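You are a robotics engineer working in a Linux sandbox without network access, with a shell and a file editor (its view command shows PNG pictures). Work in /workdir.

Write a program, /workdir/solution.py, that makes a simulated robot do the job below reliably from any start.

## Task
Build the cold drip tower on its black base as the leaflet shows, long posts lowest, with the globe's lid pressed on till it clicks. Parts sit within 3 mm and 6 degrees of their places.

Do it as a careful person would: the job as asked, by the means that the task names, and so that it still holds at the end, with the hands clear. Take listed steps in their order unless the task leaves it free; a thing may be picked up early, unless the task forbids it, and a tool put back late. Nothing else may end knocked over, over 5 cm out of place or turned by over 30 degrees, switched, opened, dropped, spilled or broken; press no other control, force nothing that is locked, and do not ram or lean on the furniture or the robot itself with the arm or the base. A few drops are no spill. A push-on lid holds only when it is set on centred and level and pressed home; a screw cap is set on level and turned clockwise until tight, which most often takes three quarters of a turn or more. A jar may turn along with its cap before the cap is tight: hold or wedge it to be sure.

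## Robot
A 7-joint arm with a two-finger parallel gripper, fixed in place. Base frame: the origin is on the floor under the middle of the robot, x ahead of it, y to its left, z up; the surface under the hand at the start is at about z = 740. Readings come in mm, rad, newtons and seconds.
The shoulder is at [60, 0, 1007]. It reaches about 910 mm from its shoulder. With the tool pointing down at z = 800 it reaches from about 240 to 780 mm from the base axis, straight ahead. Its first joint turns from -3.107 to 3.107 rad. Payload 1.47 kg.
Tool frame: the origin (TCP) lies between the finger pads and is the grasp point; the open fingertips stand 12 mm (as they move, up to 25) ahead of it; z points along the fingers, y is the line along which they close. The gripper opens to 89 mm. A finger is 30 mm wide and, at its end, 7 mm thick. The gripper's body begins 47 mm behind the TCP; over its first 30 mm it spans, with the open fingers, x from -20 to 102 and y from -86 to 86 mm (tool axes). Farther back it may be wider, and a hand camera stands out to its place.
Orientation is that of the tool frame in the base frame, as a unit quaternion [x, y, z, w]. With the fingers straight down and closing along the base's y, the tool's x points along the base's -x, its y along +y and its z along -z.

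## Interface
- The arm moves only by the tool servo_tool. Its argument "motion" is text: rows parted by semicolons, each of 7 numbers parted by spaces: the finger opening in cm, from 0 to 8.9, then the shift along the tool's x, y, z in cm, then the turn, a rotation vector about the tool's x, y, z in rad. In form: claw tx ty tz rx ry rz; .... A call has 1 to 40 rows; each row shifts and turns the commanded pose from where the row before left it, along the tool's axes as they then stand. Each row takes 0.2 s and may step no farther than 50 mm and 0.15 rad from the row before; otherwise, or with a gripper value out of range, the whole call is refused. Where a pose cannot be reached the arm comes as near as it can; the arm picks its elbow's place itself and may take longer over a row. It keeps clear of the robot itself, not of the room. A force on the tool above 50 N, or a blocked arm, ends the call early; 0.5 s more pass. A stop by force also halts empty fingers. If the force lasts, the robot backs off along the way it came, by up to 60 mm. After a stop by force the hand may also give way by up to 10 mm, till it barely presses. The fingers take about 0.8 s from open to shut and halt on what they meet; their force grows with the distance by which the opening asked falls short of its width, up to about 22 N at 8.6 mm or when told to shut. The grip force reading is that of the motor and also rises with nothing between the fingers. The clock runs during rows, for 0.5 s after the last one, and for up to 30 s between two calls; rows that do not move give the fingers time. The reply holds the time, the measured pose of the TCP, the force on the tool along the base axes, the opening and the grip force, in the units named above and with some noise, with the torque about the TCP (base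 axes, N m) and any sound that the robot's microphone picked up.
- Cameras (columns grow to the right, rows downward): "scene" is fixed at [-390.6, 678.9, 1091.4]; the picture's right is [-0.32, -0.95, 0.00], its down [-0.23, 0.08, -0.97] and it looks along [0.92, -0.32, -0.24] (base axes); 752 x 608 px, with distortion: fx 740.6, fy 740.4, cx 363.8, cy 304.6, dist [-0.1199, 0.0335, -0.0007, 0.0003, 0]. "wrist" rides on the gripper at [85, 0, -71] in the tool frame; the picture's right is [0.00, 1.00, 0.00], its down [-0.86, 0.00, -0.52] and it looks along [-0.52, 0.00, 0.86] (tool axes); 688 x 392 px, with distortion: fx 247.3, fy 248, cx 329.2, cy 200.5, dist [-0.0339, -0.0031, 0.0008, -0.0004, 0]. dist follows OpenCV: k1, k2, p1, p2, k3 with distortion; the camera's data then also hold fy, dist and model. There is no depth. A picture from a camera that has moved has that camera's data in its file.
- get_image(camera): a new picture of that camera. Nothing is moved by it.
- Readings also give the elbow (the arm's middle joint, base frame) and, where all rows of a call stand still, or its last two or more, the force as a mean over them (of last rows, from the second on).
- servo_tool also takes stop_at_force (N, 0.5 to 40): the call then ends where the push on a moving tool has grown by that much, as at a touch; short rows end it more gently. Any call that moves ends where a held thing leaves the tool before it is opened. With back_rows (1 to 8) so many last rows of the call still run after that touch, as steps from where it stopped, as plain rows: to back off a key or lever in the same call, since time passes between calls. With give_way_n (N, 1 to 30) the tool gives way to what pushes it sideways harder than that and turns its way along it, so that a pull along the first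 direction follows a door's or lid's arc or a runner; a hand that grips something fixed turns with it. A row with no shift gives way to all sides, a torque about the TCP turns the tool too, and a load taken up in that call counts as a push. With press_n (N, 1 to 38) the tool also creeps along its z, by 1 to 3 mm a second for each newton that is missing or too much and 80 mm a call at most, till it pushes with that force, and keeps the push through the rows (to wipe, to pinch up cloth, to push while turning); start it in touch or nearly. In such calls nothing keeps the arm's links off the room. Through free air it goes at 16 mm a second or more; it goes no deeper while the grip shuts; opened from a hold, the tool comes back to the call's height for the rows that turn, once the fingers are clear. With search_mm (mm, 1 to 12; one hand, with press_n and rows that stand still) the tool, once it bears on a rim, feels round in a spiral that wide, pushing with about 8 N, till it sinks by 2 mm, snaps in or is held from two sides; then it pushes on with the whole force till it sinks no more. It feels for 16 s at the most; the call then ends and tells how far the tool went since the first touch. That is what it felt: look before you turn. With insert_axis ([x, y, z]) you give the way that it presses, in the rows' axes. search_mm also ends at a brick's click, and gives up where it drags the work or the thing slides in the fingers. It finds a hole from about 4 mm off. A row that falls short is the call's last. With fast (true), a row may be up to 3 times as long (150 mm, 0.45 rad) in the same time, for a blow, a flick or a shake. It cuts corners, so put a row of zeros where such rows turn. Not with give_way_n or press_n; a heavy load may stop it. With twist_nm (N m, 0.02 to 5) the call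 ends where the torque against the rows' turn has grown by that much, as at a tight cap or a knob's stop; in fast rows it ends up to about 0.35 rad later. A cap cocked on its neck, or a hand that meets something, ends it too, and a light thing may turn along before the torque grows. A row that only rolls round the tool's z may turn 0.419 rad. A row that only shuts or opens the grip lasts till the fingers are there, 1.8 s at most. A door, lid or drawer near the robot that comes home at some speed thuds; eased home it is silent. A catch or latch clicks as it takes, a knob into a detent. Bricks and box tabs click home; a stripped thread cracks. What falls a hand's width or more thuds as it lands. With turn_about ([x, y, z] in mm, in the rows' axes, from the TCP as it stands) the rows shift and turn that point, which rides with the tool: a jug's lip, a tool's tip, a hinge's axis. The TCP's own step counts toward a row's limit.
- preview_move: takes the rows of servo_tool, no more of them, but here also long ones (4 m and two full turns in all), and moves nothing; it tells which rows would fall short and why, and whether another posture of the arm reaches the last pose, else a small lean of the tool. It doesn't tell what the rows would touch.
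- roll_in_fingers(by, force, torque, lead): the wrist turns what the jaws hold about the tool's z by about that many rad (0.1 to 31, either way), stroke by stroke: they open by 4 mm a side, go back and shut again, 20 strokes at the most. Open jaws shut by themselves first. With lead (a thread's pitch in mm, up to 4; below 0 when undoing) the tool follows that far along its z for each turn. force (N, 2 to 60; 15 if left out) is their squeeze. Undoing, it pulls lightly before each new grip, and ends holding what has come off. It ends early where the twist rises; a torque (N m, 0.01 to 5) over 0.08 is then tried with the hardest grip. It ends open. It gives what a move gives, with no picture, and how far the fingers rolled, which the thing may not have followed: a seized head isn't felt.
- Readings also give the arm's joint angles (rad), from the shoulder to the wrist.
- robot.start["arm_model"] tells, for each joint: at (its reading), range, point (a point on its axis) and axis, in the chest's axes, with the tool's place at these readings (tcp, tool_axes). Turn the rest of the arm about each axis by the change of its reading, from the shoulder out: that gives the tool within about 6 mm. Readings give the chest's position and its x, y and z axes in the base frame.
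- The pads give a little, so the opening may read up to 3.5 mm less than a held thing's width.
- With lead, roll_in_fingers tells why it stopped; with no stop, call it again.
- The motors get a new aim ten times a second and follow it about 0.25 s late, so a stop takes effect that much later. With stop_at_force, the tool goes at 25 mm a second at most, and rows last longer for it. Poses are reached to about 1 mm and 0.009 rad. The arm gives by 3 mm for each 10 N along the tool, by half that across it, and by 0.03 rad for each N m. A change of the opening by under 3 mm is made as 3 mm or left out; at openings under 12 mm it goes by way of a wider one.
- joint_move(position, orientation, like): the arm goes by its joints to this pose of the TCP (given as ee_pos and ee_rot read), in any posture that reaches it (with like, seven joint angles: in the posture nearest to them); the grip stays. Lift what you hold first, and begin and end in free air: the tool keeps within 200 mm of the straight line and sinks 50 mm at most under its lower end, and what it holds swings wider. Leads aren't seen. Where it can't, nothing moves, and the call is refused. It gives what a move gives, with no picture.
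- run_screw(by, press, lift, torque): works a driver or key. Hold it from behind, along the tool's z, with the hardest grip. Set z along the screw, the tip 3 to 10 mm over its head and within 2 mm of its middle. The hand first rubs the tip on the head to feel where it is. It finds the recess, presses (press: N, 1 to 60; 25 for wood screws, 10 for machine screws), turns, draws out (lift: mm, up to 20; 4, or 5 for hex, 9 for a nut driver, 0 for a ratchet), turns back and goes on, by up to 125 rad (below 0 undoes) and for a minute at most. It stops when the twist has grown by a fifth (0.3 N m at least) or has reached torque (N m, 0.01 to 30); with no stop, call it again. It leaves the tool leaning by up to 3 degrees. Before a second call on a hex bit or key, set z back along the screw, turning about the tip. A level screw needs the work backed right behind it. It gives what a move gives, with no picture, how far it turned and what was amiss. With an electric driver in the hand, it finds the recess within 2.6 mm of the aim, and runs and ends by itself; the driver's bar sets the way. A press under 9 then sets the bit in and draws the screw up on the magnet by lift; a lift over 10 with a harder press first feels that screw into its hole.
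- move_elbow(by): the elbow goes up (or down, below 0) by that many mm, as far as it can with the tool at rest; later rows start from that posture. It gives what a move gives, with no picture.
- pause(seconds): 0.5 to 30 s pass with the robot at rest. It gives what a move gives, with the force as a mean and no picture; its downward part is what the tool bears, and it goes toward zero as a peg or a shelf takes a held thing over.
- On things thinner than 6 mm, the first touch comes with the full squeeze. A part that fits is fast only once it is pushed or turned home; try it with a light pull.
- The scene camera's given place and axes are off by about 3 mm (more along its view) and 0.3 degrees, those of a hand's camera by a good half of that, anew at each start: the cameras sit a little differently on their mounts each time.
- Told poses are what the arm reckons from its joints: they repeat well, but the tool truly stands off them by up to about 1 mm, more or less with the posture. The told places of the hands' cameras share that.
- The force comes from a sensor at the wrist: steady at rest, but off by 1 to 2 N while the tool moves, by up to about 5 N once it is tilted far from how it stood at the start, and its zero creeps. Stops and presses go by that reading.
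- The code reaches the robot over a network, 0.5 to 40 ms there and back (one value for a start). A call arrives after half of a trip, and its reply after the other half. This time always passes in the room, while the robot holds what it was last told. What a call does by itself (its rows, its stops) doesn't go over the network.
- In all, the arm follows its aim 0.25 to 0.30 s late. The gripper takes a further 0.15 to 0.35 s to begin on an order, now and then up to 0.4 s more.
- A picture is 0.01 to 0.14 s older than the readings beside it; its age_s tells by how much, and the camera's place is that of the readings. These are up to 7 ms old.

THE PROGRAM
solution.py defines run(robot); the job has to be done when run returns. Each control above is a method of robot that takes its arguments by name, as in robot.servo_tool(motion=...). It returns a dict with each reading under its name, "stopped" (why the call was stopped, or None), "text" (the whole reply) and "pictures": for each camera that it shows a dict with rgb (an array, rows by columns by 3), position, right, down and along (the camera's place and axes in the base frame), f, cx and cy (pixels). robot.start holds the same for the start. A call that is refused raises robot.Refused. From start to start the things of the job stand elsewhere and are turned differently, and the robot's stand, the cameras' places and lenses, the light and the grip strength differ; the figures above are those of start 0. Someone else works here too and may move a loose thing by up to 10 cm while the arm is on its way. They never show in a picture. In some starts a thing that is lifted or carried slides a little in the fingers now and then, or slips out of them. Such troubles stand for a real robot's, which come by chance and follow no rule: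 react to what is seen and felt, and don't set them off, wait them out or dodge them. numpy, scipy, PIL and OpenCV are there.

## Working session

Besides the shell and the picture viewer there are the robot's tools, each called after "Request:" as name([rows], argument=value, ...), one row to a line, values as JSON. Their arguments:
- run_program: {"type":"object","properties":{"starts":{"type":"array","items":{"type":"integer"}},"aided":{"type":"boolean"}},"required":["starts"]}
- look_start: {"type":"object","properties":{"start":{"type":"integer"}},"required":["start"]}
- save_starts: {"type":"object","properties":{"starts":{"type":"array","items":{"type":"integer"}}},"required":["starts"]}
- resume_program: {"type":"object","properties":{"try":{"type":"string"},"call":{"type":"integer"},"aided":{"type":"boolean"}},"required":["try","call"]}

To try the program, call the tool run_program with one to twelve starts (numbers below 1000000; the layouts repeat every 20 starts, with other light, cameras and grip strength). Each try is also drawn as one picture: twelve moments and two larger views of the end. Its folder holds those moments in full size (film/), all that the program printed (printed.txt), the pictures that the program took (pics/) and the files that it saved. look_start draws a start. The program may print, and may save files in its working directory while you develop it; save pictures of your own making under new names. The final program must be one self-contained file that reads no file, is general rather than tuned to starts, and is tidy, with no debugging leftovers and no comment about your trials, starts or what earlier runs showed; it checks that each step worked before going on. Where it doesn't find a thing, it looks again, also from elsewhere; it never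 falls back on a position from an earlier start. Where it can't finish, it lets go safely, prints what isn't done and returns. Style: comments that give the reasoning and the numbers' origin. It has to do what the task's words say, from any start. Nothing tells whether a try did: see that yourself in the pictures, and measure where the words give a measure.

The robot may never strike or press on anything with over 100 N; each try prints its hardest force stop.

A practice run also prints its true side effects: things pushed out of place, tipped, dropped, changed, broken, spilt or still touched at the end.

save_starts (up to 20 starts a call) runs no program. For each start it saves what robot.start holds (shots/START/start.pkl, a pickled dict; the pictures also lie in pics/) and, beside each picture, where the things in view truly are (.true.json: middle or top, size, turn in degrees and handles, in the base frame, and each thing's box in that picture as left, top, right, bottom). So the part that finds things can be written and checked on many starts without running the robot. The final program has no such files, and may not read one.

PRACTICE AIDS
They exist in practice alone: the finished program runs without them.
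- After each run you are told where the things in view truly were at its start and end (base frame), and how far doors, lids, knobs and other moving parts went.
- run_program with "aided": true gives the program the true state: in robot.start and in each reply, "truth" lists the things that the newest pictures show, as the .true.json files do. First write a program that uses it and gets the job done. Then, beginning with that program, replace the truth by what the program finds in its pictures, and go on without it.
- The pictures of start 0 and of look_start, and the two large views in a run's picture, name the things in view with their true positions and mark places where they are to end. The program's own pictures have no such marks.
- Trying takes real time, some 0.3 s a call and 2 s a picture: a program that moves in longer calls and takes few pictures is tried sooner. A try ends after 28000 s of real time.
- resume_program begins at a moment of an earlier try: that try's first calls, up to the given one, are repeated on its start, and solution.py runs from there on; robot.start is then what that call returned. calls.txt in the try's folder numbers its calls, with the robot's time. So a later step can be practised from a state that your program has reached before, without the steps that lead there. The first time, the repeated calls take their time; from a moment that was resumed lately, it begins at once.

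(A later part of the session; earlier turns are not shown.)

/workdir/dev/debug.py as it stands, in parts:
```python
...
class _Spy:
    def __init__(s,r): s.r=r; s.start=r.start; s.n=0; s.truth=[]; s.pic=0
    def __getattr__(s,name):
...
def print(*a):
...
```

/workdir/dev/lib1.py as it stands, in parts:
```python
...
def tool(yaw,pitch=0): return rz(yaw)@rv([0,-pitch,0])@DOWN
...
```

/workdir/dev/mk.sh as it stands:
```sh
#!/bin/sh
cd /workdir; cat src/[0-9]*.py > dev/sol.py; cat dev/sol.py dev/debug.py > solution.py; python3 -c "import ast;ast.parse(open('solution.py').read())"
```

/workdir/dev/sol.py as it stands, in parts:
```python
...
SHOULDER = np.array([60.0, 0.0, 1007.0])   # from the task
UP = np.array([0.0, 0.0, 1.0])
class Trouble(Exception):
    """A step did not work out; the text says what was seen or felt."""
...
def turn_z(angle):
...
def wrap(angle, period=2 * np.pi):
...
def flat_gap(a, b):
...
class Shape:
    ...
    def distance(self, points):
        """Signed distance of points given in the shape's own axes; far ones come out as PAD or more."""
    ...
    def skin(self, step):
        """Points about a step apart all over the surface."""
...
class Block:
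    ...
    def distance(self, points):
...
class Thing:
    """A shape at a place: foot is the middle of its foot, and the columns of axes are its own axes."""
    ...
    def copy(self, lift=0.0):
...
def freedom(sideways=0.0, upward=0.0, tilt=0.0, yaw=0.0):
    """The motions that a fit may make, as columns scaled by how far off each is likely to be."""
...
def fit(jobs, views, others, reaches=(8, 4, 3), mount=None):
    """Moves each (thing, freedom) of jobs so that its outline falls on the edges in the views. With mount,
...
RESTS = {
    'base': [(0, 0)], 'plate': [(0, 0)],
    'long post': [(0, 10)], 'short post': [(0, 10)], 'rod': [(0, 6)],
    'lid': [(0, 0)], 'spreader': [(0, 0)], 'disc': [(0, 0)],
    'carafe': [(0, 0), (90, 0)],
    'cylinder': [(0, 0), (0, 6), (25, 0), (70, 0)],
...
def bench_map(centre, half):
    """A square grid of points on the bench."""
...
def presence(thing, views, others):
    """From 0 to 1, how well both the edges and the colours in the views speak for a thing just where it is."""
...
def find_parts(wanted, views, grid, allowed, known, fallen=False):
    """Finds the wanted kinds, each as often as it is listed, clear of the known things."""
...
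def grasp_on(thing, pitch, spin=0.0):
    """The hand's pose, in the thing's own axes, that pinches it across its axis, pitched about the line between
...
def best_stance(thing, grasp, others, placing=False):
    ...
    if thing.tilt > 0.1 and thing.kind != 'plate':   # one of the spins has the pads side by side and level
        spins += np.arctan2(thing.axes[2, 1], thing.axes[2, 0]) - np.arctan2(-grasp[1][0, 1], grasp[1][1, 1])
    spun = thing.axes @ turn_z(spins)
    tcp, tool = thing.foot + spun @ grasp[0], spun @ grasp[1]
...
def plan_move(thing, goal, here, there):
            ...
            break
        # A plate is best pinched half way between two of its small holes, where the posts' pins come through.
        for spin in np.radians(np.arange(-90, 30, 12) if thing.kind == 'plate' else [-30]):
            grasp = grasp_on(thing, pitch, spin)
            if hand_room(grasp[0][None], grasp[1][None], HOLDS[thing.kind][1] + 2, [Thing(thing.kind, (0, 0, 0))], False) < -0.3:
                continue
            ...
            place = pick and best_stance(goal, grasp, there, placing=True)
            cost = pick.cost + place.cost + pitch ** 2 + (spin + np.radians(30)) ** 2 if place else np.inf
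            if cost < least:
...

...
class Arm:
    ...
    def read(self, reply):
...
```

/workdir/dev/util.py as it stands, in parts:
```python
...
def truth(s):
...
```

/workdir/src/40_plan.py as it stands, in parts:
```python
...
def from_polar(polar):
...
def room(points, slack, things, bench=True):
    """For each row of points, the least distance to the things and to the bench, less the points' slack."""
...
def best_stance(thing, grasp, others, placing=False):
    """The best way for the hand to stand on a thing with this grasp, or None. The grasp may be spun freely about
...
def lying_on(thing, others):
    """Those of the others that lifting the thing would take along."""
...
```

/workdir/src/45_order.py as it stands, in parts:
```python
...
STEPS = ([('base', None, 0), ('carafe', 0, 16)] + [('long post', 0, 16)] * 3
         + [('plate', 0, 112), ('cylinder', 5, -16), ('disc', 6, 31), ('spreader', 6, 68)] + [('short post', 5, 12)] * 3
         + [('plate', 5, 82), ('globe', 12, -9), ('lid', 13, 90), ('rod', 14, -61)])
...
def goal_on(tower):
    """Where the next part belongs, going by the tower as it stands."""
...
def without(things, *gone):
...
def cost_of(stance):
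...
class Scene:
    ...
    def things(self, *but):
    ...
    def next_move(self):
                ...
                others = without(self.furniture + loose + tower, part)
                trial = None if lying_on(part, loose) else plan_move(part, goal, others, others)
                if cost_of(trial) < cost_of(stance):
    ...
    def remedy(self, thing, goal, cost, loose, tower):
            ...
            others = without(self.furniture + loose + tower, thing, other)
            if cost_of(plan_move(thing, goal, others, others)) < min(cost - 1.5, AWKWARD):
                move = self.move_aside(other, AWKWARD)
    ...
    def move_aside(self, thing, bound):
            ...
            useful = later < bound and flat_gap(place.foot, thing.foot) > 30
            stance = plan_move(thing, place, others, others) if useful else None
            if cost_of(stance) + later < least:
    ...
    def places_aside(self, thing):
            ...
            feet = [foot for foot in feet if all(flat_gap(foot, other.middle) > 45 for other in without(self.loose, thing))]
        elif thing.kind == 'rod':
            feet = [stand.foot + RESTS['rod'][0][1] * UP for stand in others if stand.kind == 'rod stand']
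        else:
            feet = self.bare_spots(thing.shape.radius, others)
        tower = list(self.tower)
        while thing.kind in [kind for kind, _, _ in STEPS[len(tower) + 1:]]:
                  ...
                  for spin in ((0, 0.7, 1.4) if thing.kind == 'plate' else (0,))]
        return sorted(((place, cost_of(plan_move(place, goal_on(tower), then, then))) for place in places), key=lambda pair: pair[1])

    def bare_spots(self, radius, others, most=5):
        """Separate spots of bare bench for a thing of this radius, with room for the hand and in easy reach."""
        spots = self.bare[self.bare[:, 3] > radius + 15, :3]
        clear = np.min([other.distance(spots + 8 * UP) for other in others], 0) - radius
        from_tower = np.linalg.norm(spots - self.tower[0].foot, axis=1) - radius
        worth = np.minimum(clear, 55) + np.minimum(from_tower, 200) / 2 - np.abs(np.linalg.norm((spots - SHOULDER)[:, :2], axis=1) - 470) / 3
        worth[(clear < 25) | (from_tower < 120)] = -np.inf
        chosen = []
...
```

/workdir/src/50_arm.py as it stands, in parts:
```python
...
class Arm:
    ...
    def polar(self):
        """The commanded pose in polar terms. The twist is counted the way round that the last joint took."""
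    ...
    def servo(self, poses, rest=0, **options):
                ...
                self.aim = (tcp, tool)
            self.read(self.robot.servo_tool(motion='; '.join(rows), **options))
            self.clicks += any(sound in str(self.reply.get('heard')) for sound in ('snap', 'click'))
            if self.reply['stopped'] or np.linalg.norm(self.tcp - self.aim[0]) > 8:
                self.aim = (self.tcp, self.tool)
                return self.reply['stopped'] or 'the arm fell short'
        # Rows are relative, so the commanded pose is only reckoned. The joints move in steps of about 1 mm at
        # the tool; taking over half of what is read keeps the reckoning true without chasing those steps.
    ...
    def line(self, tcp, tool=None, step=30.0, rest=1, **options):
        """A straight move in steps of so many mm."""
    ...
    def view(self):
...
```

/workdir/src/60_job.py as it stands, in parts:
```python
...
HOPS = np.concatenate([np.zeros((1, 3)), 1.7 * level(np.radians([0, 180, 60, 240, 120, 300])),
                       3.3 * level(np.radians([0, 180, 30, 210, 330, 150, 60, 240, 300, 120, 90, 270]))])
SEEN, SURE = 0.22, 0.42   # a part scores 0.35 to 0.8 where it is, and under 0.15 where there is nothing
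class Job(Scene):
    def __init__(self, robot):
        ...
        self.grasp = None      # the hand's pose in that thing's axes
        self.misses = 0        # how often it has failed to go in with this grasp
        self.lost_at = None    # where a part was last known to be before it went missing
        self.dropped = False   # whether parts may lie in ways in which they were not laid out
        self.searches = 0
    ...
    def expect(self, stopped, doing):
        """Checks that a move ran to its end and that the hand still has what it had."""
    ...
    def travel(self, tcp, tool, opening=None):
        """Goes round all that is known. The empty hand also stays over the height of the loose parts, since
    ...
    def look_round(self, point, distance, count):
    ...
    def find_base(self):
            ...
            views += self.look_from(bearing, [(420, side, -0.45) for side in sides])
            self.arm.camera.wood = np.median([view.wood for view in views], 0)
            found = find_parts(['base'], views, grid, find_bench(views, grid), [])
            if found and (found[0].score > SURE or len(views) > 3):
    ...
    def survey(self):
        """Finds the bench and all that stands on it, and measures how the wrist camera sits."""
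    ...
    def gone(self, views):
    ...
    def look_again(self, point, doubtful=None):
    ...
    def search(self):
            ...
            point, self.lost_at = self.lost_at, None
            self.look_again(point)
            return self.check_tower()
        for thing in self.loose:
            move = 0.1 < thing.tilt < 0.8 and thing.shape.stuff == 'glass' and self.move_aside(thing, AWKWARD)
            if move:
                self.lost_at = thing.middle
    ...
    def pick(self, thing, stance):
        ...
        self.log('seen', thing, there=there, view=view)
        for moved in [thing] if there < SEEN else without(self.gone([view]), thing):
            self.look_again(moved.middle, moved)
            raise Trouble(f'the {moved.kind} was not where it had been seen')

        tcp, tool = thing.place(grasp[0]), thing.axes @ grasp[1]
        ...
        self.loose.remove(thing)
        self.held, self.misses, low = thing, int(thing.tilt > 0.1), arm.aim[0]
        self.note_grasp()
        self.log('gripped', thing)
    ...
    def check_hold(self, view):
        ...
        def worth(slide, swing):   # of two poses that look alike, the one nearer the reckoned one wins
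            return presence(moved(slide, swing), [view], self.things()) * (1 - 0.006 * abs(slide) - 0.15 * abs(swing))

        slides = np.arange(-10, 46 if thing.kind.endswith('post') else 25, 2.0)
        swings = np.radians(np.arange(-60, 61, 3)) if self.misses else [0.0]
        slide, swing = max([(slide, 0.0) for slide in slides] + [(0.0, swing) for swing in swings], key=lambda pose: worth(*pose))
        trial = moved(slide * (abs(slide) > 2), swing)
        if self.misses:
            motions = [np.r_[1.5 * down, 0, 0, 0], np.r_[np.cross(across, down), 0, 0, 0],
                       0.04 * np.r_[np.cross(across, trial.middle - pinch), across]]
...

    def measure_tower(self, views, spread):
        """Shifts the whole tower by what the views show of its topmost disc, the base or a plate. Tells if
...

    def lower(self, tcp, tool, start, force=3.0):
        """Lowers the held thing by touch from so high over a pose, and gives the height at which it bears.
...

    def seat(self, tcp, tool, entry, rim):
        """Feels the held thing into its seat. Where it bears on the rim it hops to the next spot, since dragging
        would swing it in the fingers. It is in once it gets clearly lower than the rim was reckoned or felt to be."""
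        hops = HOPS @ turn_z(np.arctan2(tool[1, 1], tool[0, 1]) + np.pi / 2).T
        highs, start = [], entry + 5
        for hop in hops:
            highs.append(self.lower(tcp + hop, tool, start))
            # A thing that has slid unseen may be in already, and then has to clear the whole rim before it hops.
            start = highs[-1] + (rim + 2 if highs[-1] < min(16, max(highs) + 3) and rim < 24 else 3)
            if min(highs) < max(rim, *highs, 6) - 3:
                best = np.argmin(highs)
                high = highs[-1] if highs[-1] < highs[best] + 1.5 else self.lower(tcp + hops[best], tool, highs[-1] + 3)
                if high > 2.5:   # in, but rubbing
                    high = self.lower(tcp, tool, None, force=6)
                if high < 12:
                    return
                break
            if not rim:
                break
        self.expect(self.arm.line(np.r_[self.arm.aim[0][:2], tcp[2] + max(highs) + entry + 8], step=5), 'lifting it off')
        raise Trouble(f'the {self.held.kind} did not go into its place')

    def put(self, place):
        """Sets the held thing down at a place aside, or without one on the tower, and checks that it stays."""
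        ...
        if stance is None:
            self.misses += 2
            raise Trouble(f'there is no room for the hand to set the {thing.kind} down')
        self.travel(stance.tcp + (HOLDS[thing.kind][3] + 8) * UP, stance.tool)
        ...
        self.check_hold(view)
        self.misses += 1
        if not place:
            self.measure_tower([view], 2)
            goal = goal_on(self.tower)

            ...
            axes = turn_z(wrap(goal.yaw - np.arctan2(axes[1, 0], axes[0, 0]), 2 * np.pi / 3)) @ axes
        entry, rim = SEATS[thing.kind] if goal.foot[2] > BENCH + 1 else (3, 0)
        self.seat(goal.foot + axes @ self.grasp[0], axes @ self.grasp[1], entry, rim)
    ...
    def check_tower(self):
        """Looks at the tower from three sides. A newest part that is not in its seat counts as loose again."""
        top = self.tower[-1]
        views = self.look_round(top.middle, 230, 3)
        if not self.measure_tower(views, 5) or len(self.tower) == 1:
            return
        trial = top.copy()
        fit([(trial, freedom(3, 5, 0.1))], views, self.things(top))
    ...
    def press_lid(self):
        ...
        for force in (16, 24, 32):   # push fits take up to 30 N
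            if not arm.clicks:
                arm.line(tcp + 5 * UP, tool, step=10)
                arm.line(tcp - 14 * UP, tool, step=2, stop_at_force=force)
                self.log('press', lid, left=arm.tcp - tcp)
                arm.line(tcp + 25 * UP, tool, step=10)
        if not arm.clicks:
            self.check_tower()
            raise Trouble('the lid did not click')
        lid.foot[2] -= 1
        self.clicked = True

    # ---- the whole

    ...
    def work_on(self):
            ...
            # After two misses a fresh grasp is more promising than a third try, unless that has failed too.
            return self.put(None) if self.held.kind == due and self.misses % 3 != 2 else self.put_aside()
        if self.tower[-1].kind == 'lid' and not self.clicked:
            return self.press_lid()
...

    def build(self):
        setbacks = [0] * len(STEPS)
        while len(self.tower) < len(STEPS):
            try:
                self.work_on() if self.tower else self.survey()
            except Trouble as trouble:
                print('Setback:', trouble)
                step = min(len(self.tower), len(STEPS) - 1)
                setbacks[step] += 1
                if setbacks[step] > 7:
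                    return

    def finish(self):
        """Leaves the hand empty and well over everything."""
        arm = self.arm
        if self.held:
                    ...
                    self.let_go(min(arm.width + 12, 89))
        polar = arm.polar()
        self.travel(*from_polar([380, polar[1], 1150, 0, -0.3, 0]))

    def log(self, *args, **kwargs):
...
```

```bash
cd /workdir && python3 - <<'E'
p='src/40_plan.py'; s=open(p).read()
s=s.replace("""        spins += np.arctan2(thing.axes[2, 1], thing.axes[2, 0]) - np.arctan2(-grasp[1][0, 1], grasp[1][1, 1])
""","""        spins += np.arctan2(thing.axes[2, 1], thing.axes[2, 0])
""")
s=s.replace("""        for spin in np.radians(np.arange(-90, 30, 12) if thing.kind == 'plate' else [-30]):
            grasp = grasp_on(thing, pitch, spin)
""","""        for off in np.radians(np.arange(-60, 60, 12)) if thing.kind == 'plate' else [0]:
            grasp = grasp_on(thing, pitch, off - np.radians(30) * (thing.kind == 'plate'))
""")
s=s.replace("(spin + np.radians(30)) ** 2","off ** 2")
open(p,'w').write(s)
E
sh dev/mk.sh; sed -n '/^def plan_move/,/^def lying_on/p' src/40_plan.py; python3 -c "
import sys; sys.path.insert(0,'dev'); import sol"; python3 -m pyflakes dev/sol.py 2>&1 | head
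```

```text
def plan_move(thing, goal, here, there):
    """The stance for picking a thing up from among the things here that serves best also at its goal among the
    things there, or None."""
    best, least = None, np.inf
    for degrees in sorted(range(-96, 97, 8), key=abs):
        pitch = np.radians(degrees)
        if 2.5 * pitch ** 2 + 1.5 * max(abs(pitch) - thing.tilt, 0) ** 2 > least:   # the leans alone cost this much
            break
        # A plate is best pinched half way between two of its small holes, where the posts' pins come through.
        for off in np.radians(np.arange(-60, 60, 12)) if thing.kind == 'plate' else [0]:
            grasp = grasp_on(thing, pitch, off - np.radians(30) * (thing.kind == 'plate'))
            if hand_room(grasp[0][None], grasp[1][None], HOLDS[thing.kind][1] + 2, [Thing(thing.kind, (0, 0, 0))], False) < -0.3:
                continue
            pick = best_stance(thing, grasp, here)
            place = pick and best_stance(goal, grasp, there, placing=True)
            cost = pick.cost + place.cost + pitch ** 2 + off ** 2 if place else np.inf
            if cost < least:
                best, least = pick, cost
    if best:
        best.cost = least
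    return best


def lying_on(thing, others):
python3.13: No module named pyflakes
```

```bash
cd /workdir && grep -h " tower " runs/013_*/log.txt | awk '{print $3,$5}' | sort -k2 -n | head -12 | tr '\n' ';'; python3 - <<'E'
def sub(p,*pairs):
    s=open(p).read()
    for a,b in pairs:
        assert s.count(a)==1,(p,a,s.count(a))
        s=s.replace(a,b)
    open(p,'w').write(s)
s=open('src/60_job.py').read()
mt=s[s.index("    def measure_tower"):s.index("    def lower")]
seat=s[s.index("    def seat("):s.index("    def put(self")]
sub('src/60_job.py',
("            self.arm.camera.wood = np.median([view.wood for view in views], 0)\n            found","            found"),
("""        self.misses = 0        # how often it has failed to go in with this grasp
""","""        self.misses = 0        # how often it has failed to go in with this grasp
        self.setbacks = 0      # since the tower last grew
"""),
("""        for moved in [thing] if there < SEEN else without(self.gone([view]), thing):
            self.look_again(moved.middle, moved)
            raise Trouble(f'the {moved.kind} was not where it had been seen')
""","""        # One picture can mislead, so it is not asked again and again; the hand will feel the truth.
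        moved = [thing] * bool(there < SEEN and self.setbacks < 4)
        moved += [other for other in without(self.gone([view]), thing) if flat_gap(other.foot, thing.foot) < 250 and not self.setbacks]
        if moved:
            self.look_again(moved[0].middle, moved[0])
            raise Trouble(f'the {moved[0].kind} was not where it had been seen')
"""),
("        self.held, self.misses, low = thing, int(thing.tilt > 0.1), arm.aim[0]\n","        self.held, self.misses, self.leaned, low = thing, 0, thing.tilt > 0.1, arm.aim[0]\n"),
("""            return presence(moved(slide, swing), [view], self.things()) * (1 - 0.006 * abs(slide) - 0.15 * abs(swing))
""","""            return (presence(moved(slide, swing), [view], self.things()) + 0.03) * (1 - 0.006 * abs(slide) - 0.15 * abs(swing))
"""),
("        swings = np.radians(np.arange(-60, 61, 3)) if self.misses else [0.0]\n","        swings = np.radians(np.arange(-60, 61, 3)) if self.misses or self.leaned else []\n"),
("        if self.misses:\n            motions","        if len(swings):\n            motions"),
(mt,'''    def measure_tower(self, views, parts):
        """Shifts the whole tower by what the views show of the topmost base or plate among these parts of it."""
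        disc = [thing for thing in parts if thing.kind in ('base', 'plate')][-1]
        trial, others = disc.copy(), self.things(disc) + [self.held] * bool(self.held)
        support = fit([(trial, freedom(2, 0, 0, 0.01))], views, others, (5, 3))[0]
        self.log('tower', disc, support=support, moved=trial.foot - disc.foot, view=views[-1], trial=trial)
        if support < 0.25:   # the base is a loose thing too, which someone may have moved
            grid = bench_map(disc.foot, 140)
            found = find_parts(['base'], views, grid, np.ones(grid.shape[:2], bool), self.loose) if disc.kind == 'base' else []
            if not found or found[0].score < SURE:
                return
            trial = Thing('base', found[0].foot, turn_z(disc.yaw + wrap(found[0].yaw - disc.yaw, 2 * np.pi / 3)))
        spin, pivot = trial.axes @ disc.axes.T, disc.foot
        for thing in self.tower:
            thing.foot, thing.axes = trial.foot + spin @ (thing.foot - pivot), spin @ thing.axes
        if flat_gap(trial.foot, pivot) > 10:
            raise Trouble('the base has been moved')

'''),
(seat,'''    def seat(self, tcp, tool, entry, rim):
        """Feels the held thing into its seat. Where it bears on the rim it hops to the next spot, since dragging
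        would swing it in the fingers. It is in when it gets clearly lower than the rim. As it may have slid
        unseen, it is also in at a spot that lets it lower than another by about the rim's height."""
        hops = HOPS @ turn_z(np.arctan2(tool[1, 1], tool[0, 1]) + np.pi / 2).T
        highs, start = [], entry + 5
        for hop in hops:
            highs.append(self.lower(tcp + hop, tool, start))
            start = highs[-1] + (rim + 2 if rim < 16 else 3)   # clear of a low rim even if it is in already
            if min(highs) < rim - 3 or np.ptp(highs) > max(rim - 3, 4.5):
                best = np.argmin(highs)
                high = highs[-1] if highs[-1] < highs[best] + 1.5 else self.lower(tcp + hops[best], tool, highs[-1] + 3)
                if high > 2.5:   # in, but rubbing
                    high = self.lower(tcp, tool, None, force=6)
                if high < 12:
                    return
                break
        self.expect(self.arm.line(np.r_[self.arm.aim[0][:2], tcp[2] + max(highs) + entry + 8], step=5), 'lifting it off')
        raise Trouble(f'the {self.held.kind} did not go into its place')

'''),
("            self.misses += 2\n",""),
("""        self.misses += 1
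        if not place:
            self.measure_tower([view], 2)
""","""        if not place:
            self.measure_tower([view], self.tower)
"""),
("else (3, 0)","else (3, 11)"),
("""        top = self.tower[-1]
        views = self.look_round(top.middle, 230, 3)
        if not self.measure_tower(views, 5) or len(self.tower) == 1:
            return
""","""        top = self.tower[-1]
        views = self.look_round(top.middle, 230, 3)
        self.measure_tower(views, self.tower[:-1])
"""),
("""            self.look_again(point)
            return self.check_tower()
""","""            self.look_again(point)
            if self.dropped and len(self.tower) > 1:
                self.check_tower()
            return
"""),
("""            if not arm.clicks:
                arm.line(tcp + 5 * UP, tool, step=10)
                arm.line(tcp - 14 * UP, tool, step=2, stop_at_force=force)
                self.log('press', lid, left=arm.tcp - tcp)
                arm.line(tcp + 25 * UP, tool, step=10)
        if not arm.clicks:
            self.check_tower()
            raise Trouble('the lid did not click')
        lid.foot[2] -= 1
        self.clicked = True
""","""            arm.line(tcp + 5 * UP, tool, step=10)
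            arm.line(tcp - 14 * UP, tool, step=2, stop_at_force=force)
            self.log('press', lid, left=arm.tcp - tcp)
            arm.line(tcp + 25 * UP, tool, step=10)
            if arm.clicks:
                lid.foot[2] -= 1
                self.clicked = True
                return
        self.check_tower()
        raise Trouble('the lid did not click')
"""),
("""            return self.put(None) if self.held.kind == due and self.misses % 3 != 2 else self.put_aside()
""","""            self.misses += 1
            return self.put(None) if self.held.kind == due and self.misses % 2 else self.put_aside()
"""),
(s[s.index("    def build(self)"):s.index("    def finish")],'''    def build(self):
        highest = 0
        while len(self.tower) < len(STEPS) and self.setbacks < 9:
            try:
                if self.tower:
                    self.work_on()
                else:
                    self.survey()
                if len(self.tower) > highest:
                    highest, self.setbacks = len(self.tower), 0
            except Trouble as trouble:
                print('Setback:', trouble)
                self.setbacks += 1

'''),
("""        polar = arm.polar()
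        self.travel(*from_polar([380, polar[1], 1150, 0, -0.3, 0]))
""","""        self.travel(*from_polar([340, arm.polar()[1], 1170, 0, -0.3, 0]))
"""),
("        self.misses = 0        #","        self.leaned = False    # whether it was taken leaning or lying, so that its weight may swing it\n        self.misses = 0        #"),
)
sub('src/45_order.py',
("""        elif thing.kind == 'rod':
            feet = [stand.foot + RESTS['rod'][0][1] * UP for stand in others if stand.kind == 'rod stand']
        else:
            feet = self.bare_spots(thing.shape.radius, others)
""","""        else:
            feet = self.bare_spots(thing.shape.radius, others) if thing.kind != 'rod' else []   # it does not stand at all
"""),
("""        clear = np.min([other.distance(spots + 8 * UP) for other in others], 0) - radius
""","""        clear = room(spots[:, None] + Thing('plate', 8 * UP).shape.skin(30) * [radius / 71, radius / 71, 1], 0, others, bench=False)
"""),
("trial = None if lying_on(part, loose) else plan_move(part, goal, others, others)","trial = None if lying_on(part, loose) else plan_move(part, goal, others)"),
("cost_of(plan_move(thing, goal, others, others))","cost_of(plan_move(thing, goal, others))"),
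("plan_move(thing, place, others, others)","plan_move(thing, place, others)"),
("plan_move(place, goal_on(tower), then, then)","plan_move(place, goal_on(tower), then)"),
)
sub('src/45_order.py',
("room(spots[:, None] + Thing('plate', 8 * UP).shape.skin(30) * [radius / 71, radius / 71, 1], 0, others, bench=False)","room(spots[:, None] + shape.skin(max(radius / 2, 15)), 0, others, bench=False)"),
("    def bare_spots(self, radius, others, most=5):\n        \"\"\"Separate spots of bare bench for a thing of this radius, with room for the hand and in easy reach.\"\"\"\n","    def bare_spots(self, shape, others, most=5):\n        \"\"\"Separate spots of bare bench for this shape, with room for the hand and in easy reach.\"\"\"\n        radius = shape.radius\n"),
("self.bare_spots(thing.shape.radius, others)","self.bare_spots(thing.shape, others)"))
sub('src/40_plan.py',
('''def plan_move(thing, goal, here, there):
    """The stance for picking a thing up from among the things here that serves best also at its goal among the
    things there, or None."""''','''def plan_move(thing, goal, others):
    """The stance for picking a thing up that serves best also at its goal, or None."""'''),
("best_stance(thing, grasp, here)","best_stance(thing, grasp, others)"),("best_stance(goal, grasp, there, placing=True)","best_stance(goal, grasp, others, placing=True)"))
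sub('src/50_arm.py',
("""            self.read(self.robot.servo_tool(motion='; '.join(rows), **options))
""","""            try:
                self.read(self.robot.servo_tool(motion='; '.join(rows), **options))
            except self.robot.Refused as refusal:
                self.aim = (self.tcp, self.tool)
                return str(refusal)
"""))
sub('dev/debug.py',("s.r=r; s.start=r.start;","s.r=r; s.start=r.start; s.Refused=r.Refused;"))
E
sh dev/mk.sh; cd dev; python3 t12.py 4 7 11 18 13
```

```text
base 0.41;base 0.44;base 0.45;base 0.45;plate 0.45;plate 0.45;plate 0.46;plate 0.46;base 0.47;base 0.47;plate 0.47;plate 0.47;4 29s ASIDE(disc 3.5 -> [562.  68.]) . . . . . . dis 3.0 spr 1.7 . . . . . . rod 1.7
7 26s ASIDE(disc 5.4 -> [599. -39.]) . . . . . . dis 3.0 spr 1.8 . . . . . lid 1.7 rod 2.5
11 24s ASIDE(globe 0.5 -> [644. -16.]) . . . . . . dis 4.4 spr 1.6 . . . . . . .
18 21s ASIDE(cylinder 6.3 -> [634. -17.]) . . . . . . dis 3.0 spr 1.7 . . . . . . rod 4.6
13 23s ASIDE(cylinder 7.9 -> [657. -16.]) . . . . pla 4.2 . dis 3.1 spr 1.7 . . . . . lid 1.7 rod 1.8
```

```bash
cd /workdir && python3 - <<'E'
p='src/45_order.py'; s=open(p).read()
a="""        worth = np.minimum(clear, 55) + np.minimum(from_tower, 200) / 2 - np.abs(np.linalg.norm((spots - SHOULDER)[:, :2], axis=1) - 470) / 3
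"""
b="""        reach = np.linalg.norm((spots - SHOULDER)[:, :2], axis=1)
        worth = np.minimum(clear, 55) - np.abs(from_tower - 220) / 3 - np.abs(reach - 470) / 3
"""
assert a in s; open(p,'w').write(s.replace(a,b))
E
sh dev/mk.sh; cd dev; python3 t12.py 4 & python3 t12.py 7; wait
```

```text
7 28s ASIDE(disc 5.9 -> [501.  -3.]) . . . . . . dis 3.0 spr 1.8 . . . . . lid 1.7 rod 2.5
4 30s ASIDE(disc 3.5 -> [504. -35.]) . . . . . . dis 3.0 spr 1.7 . . . . . . rod 1.7
```

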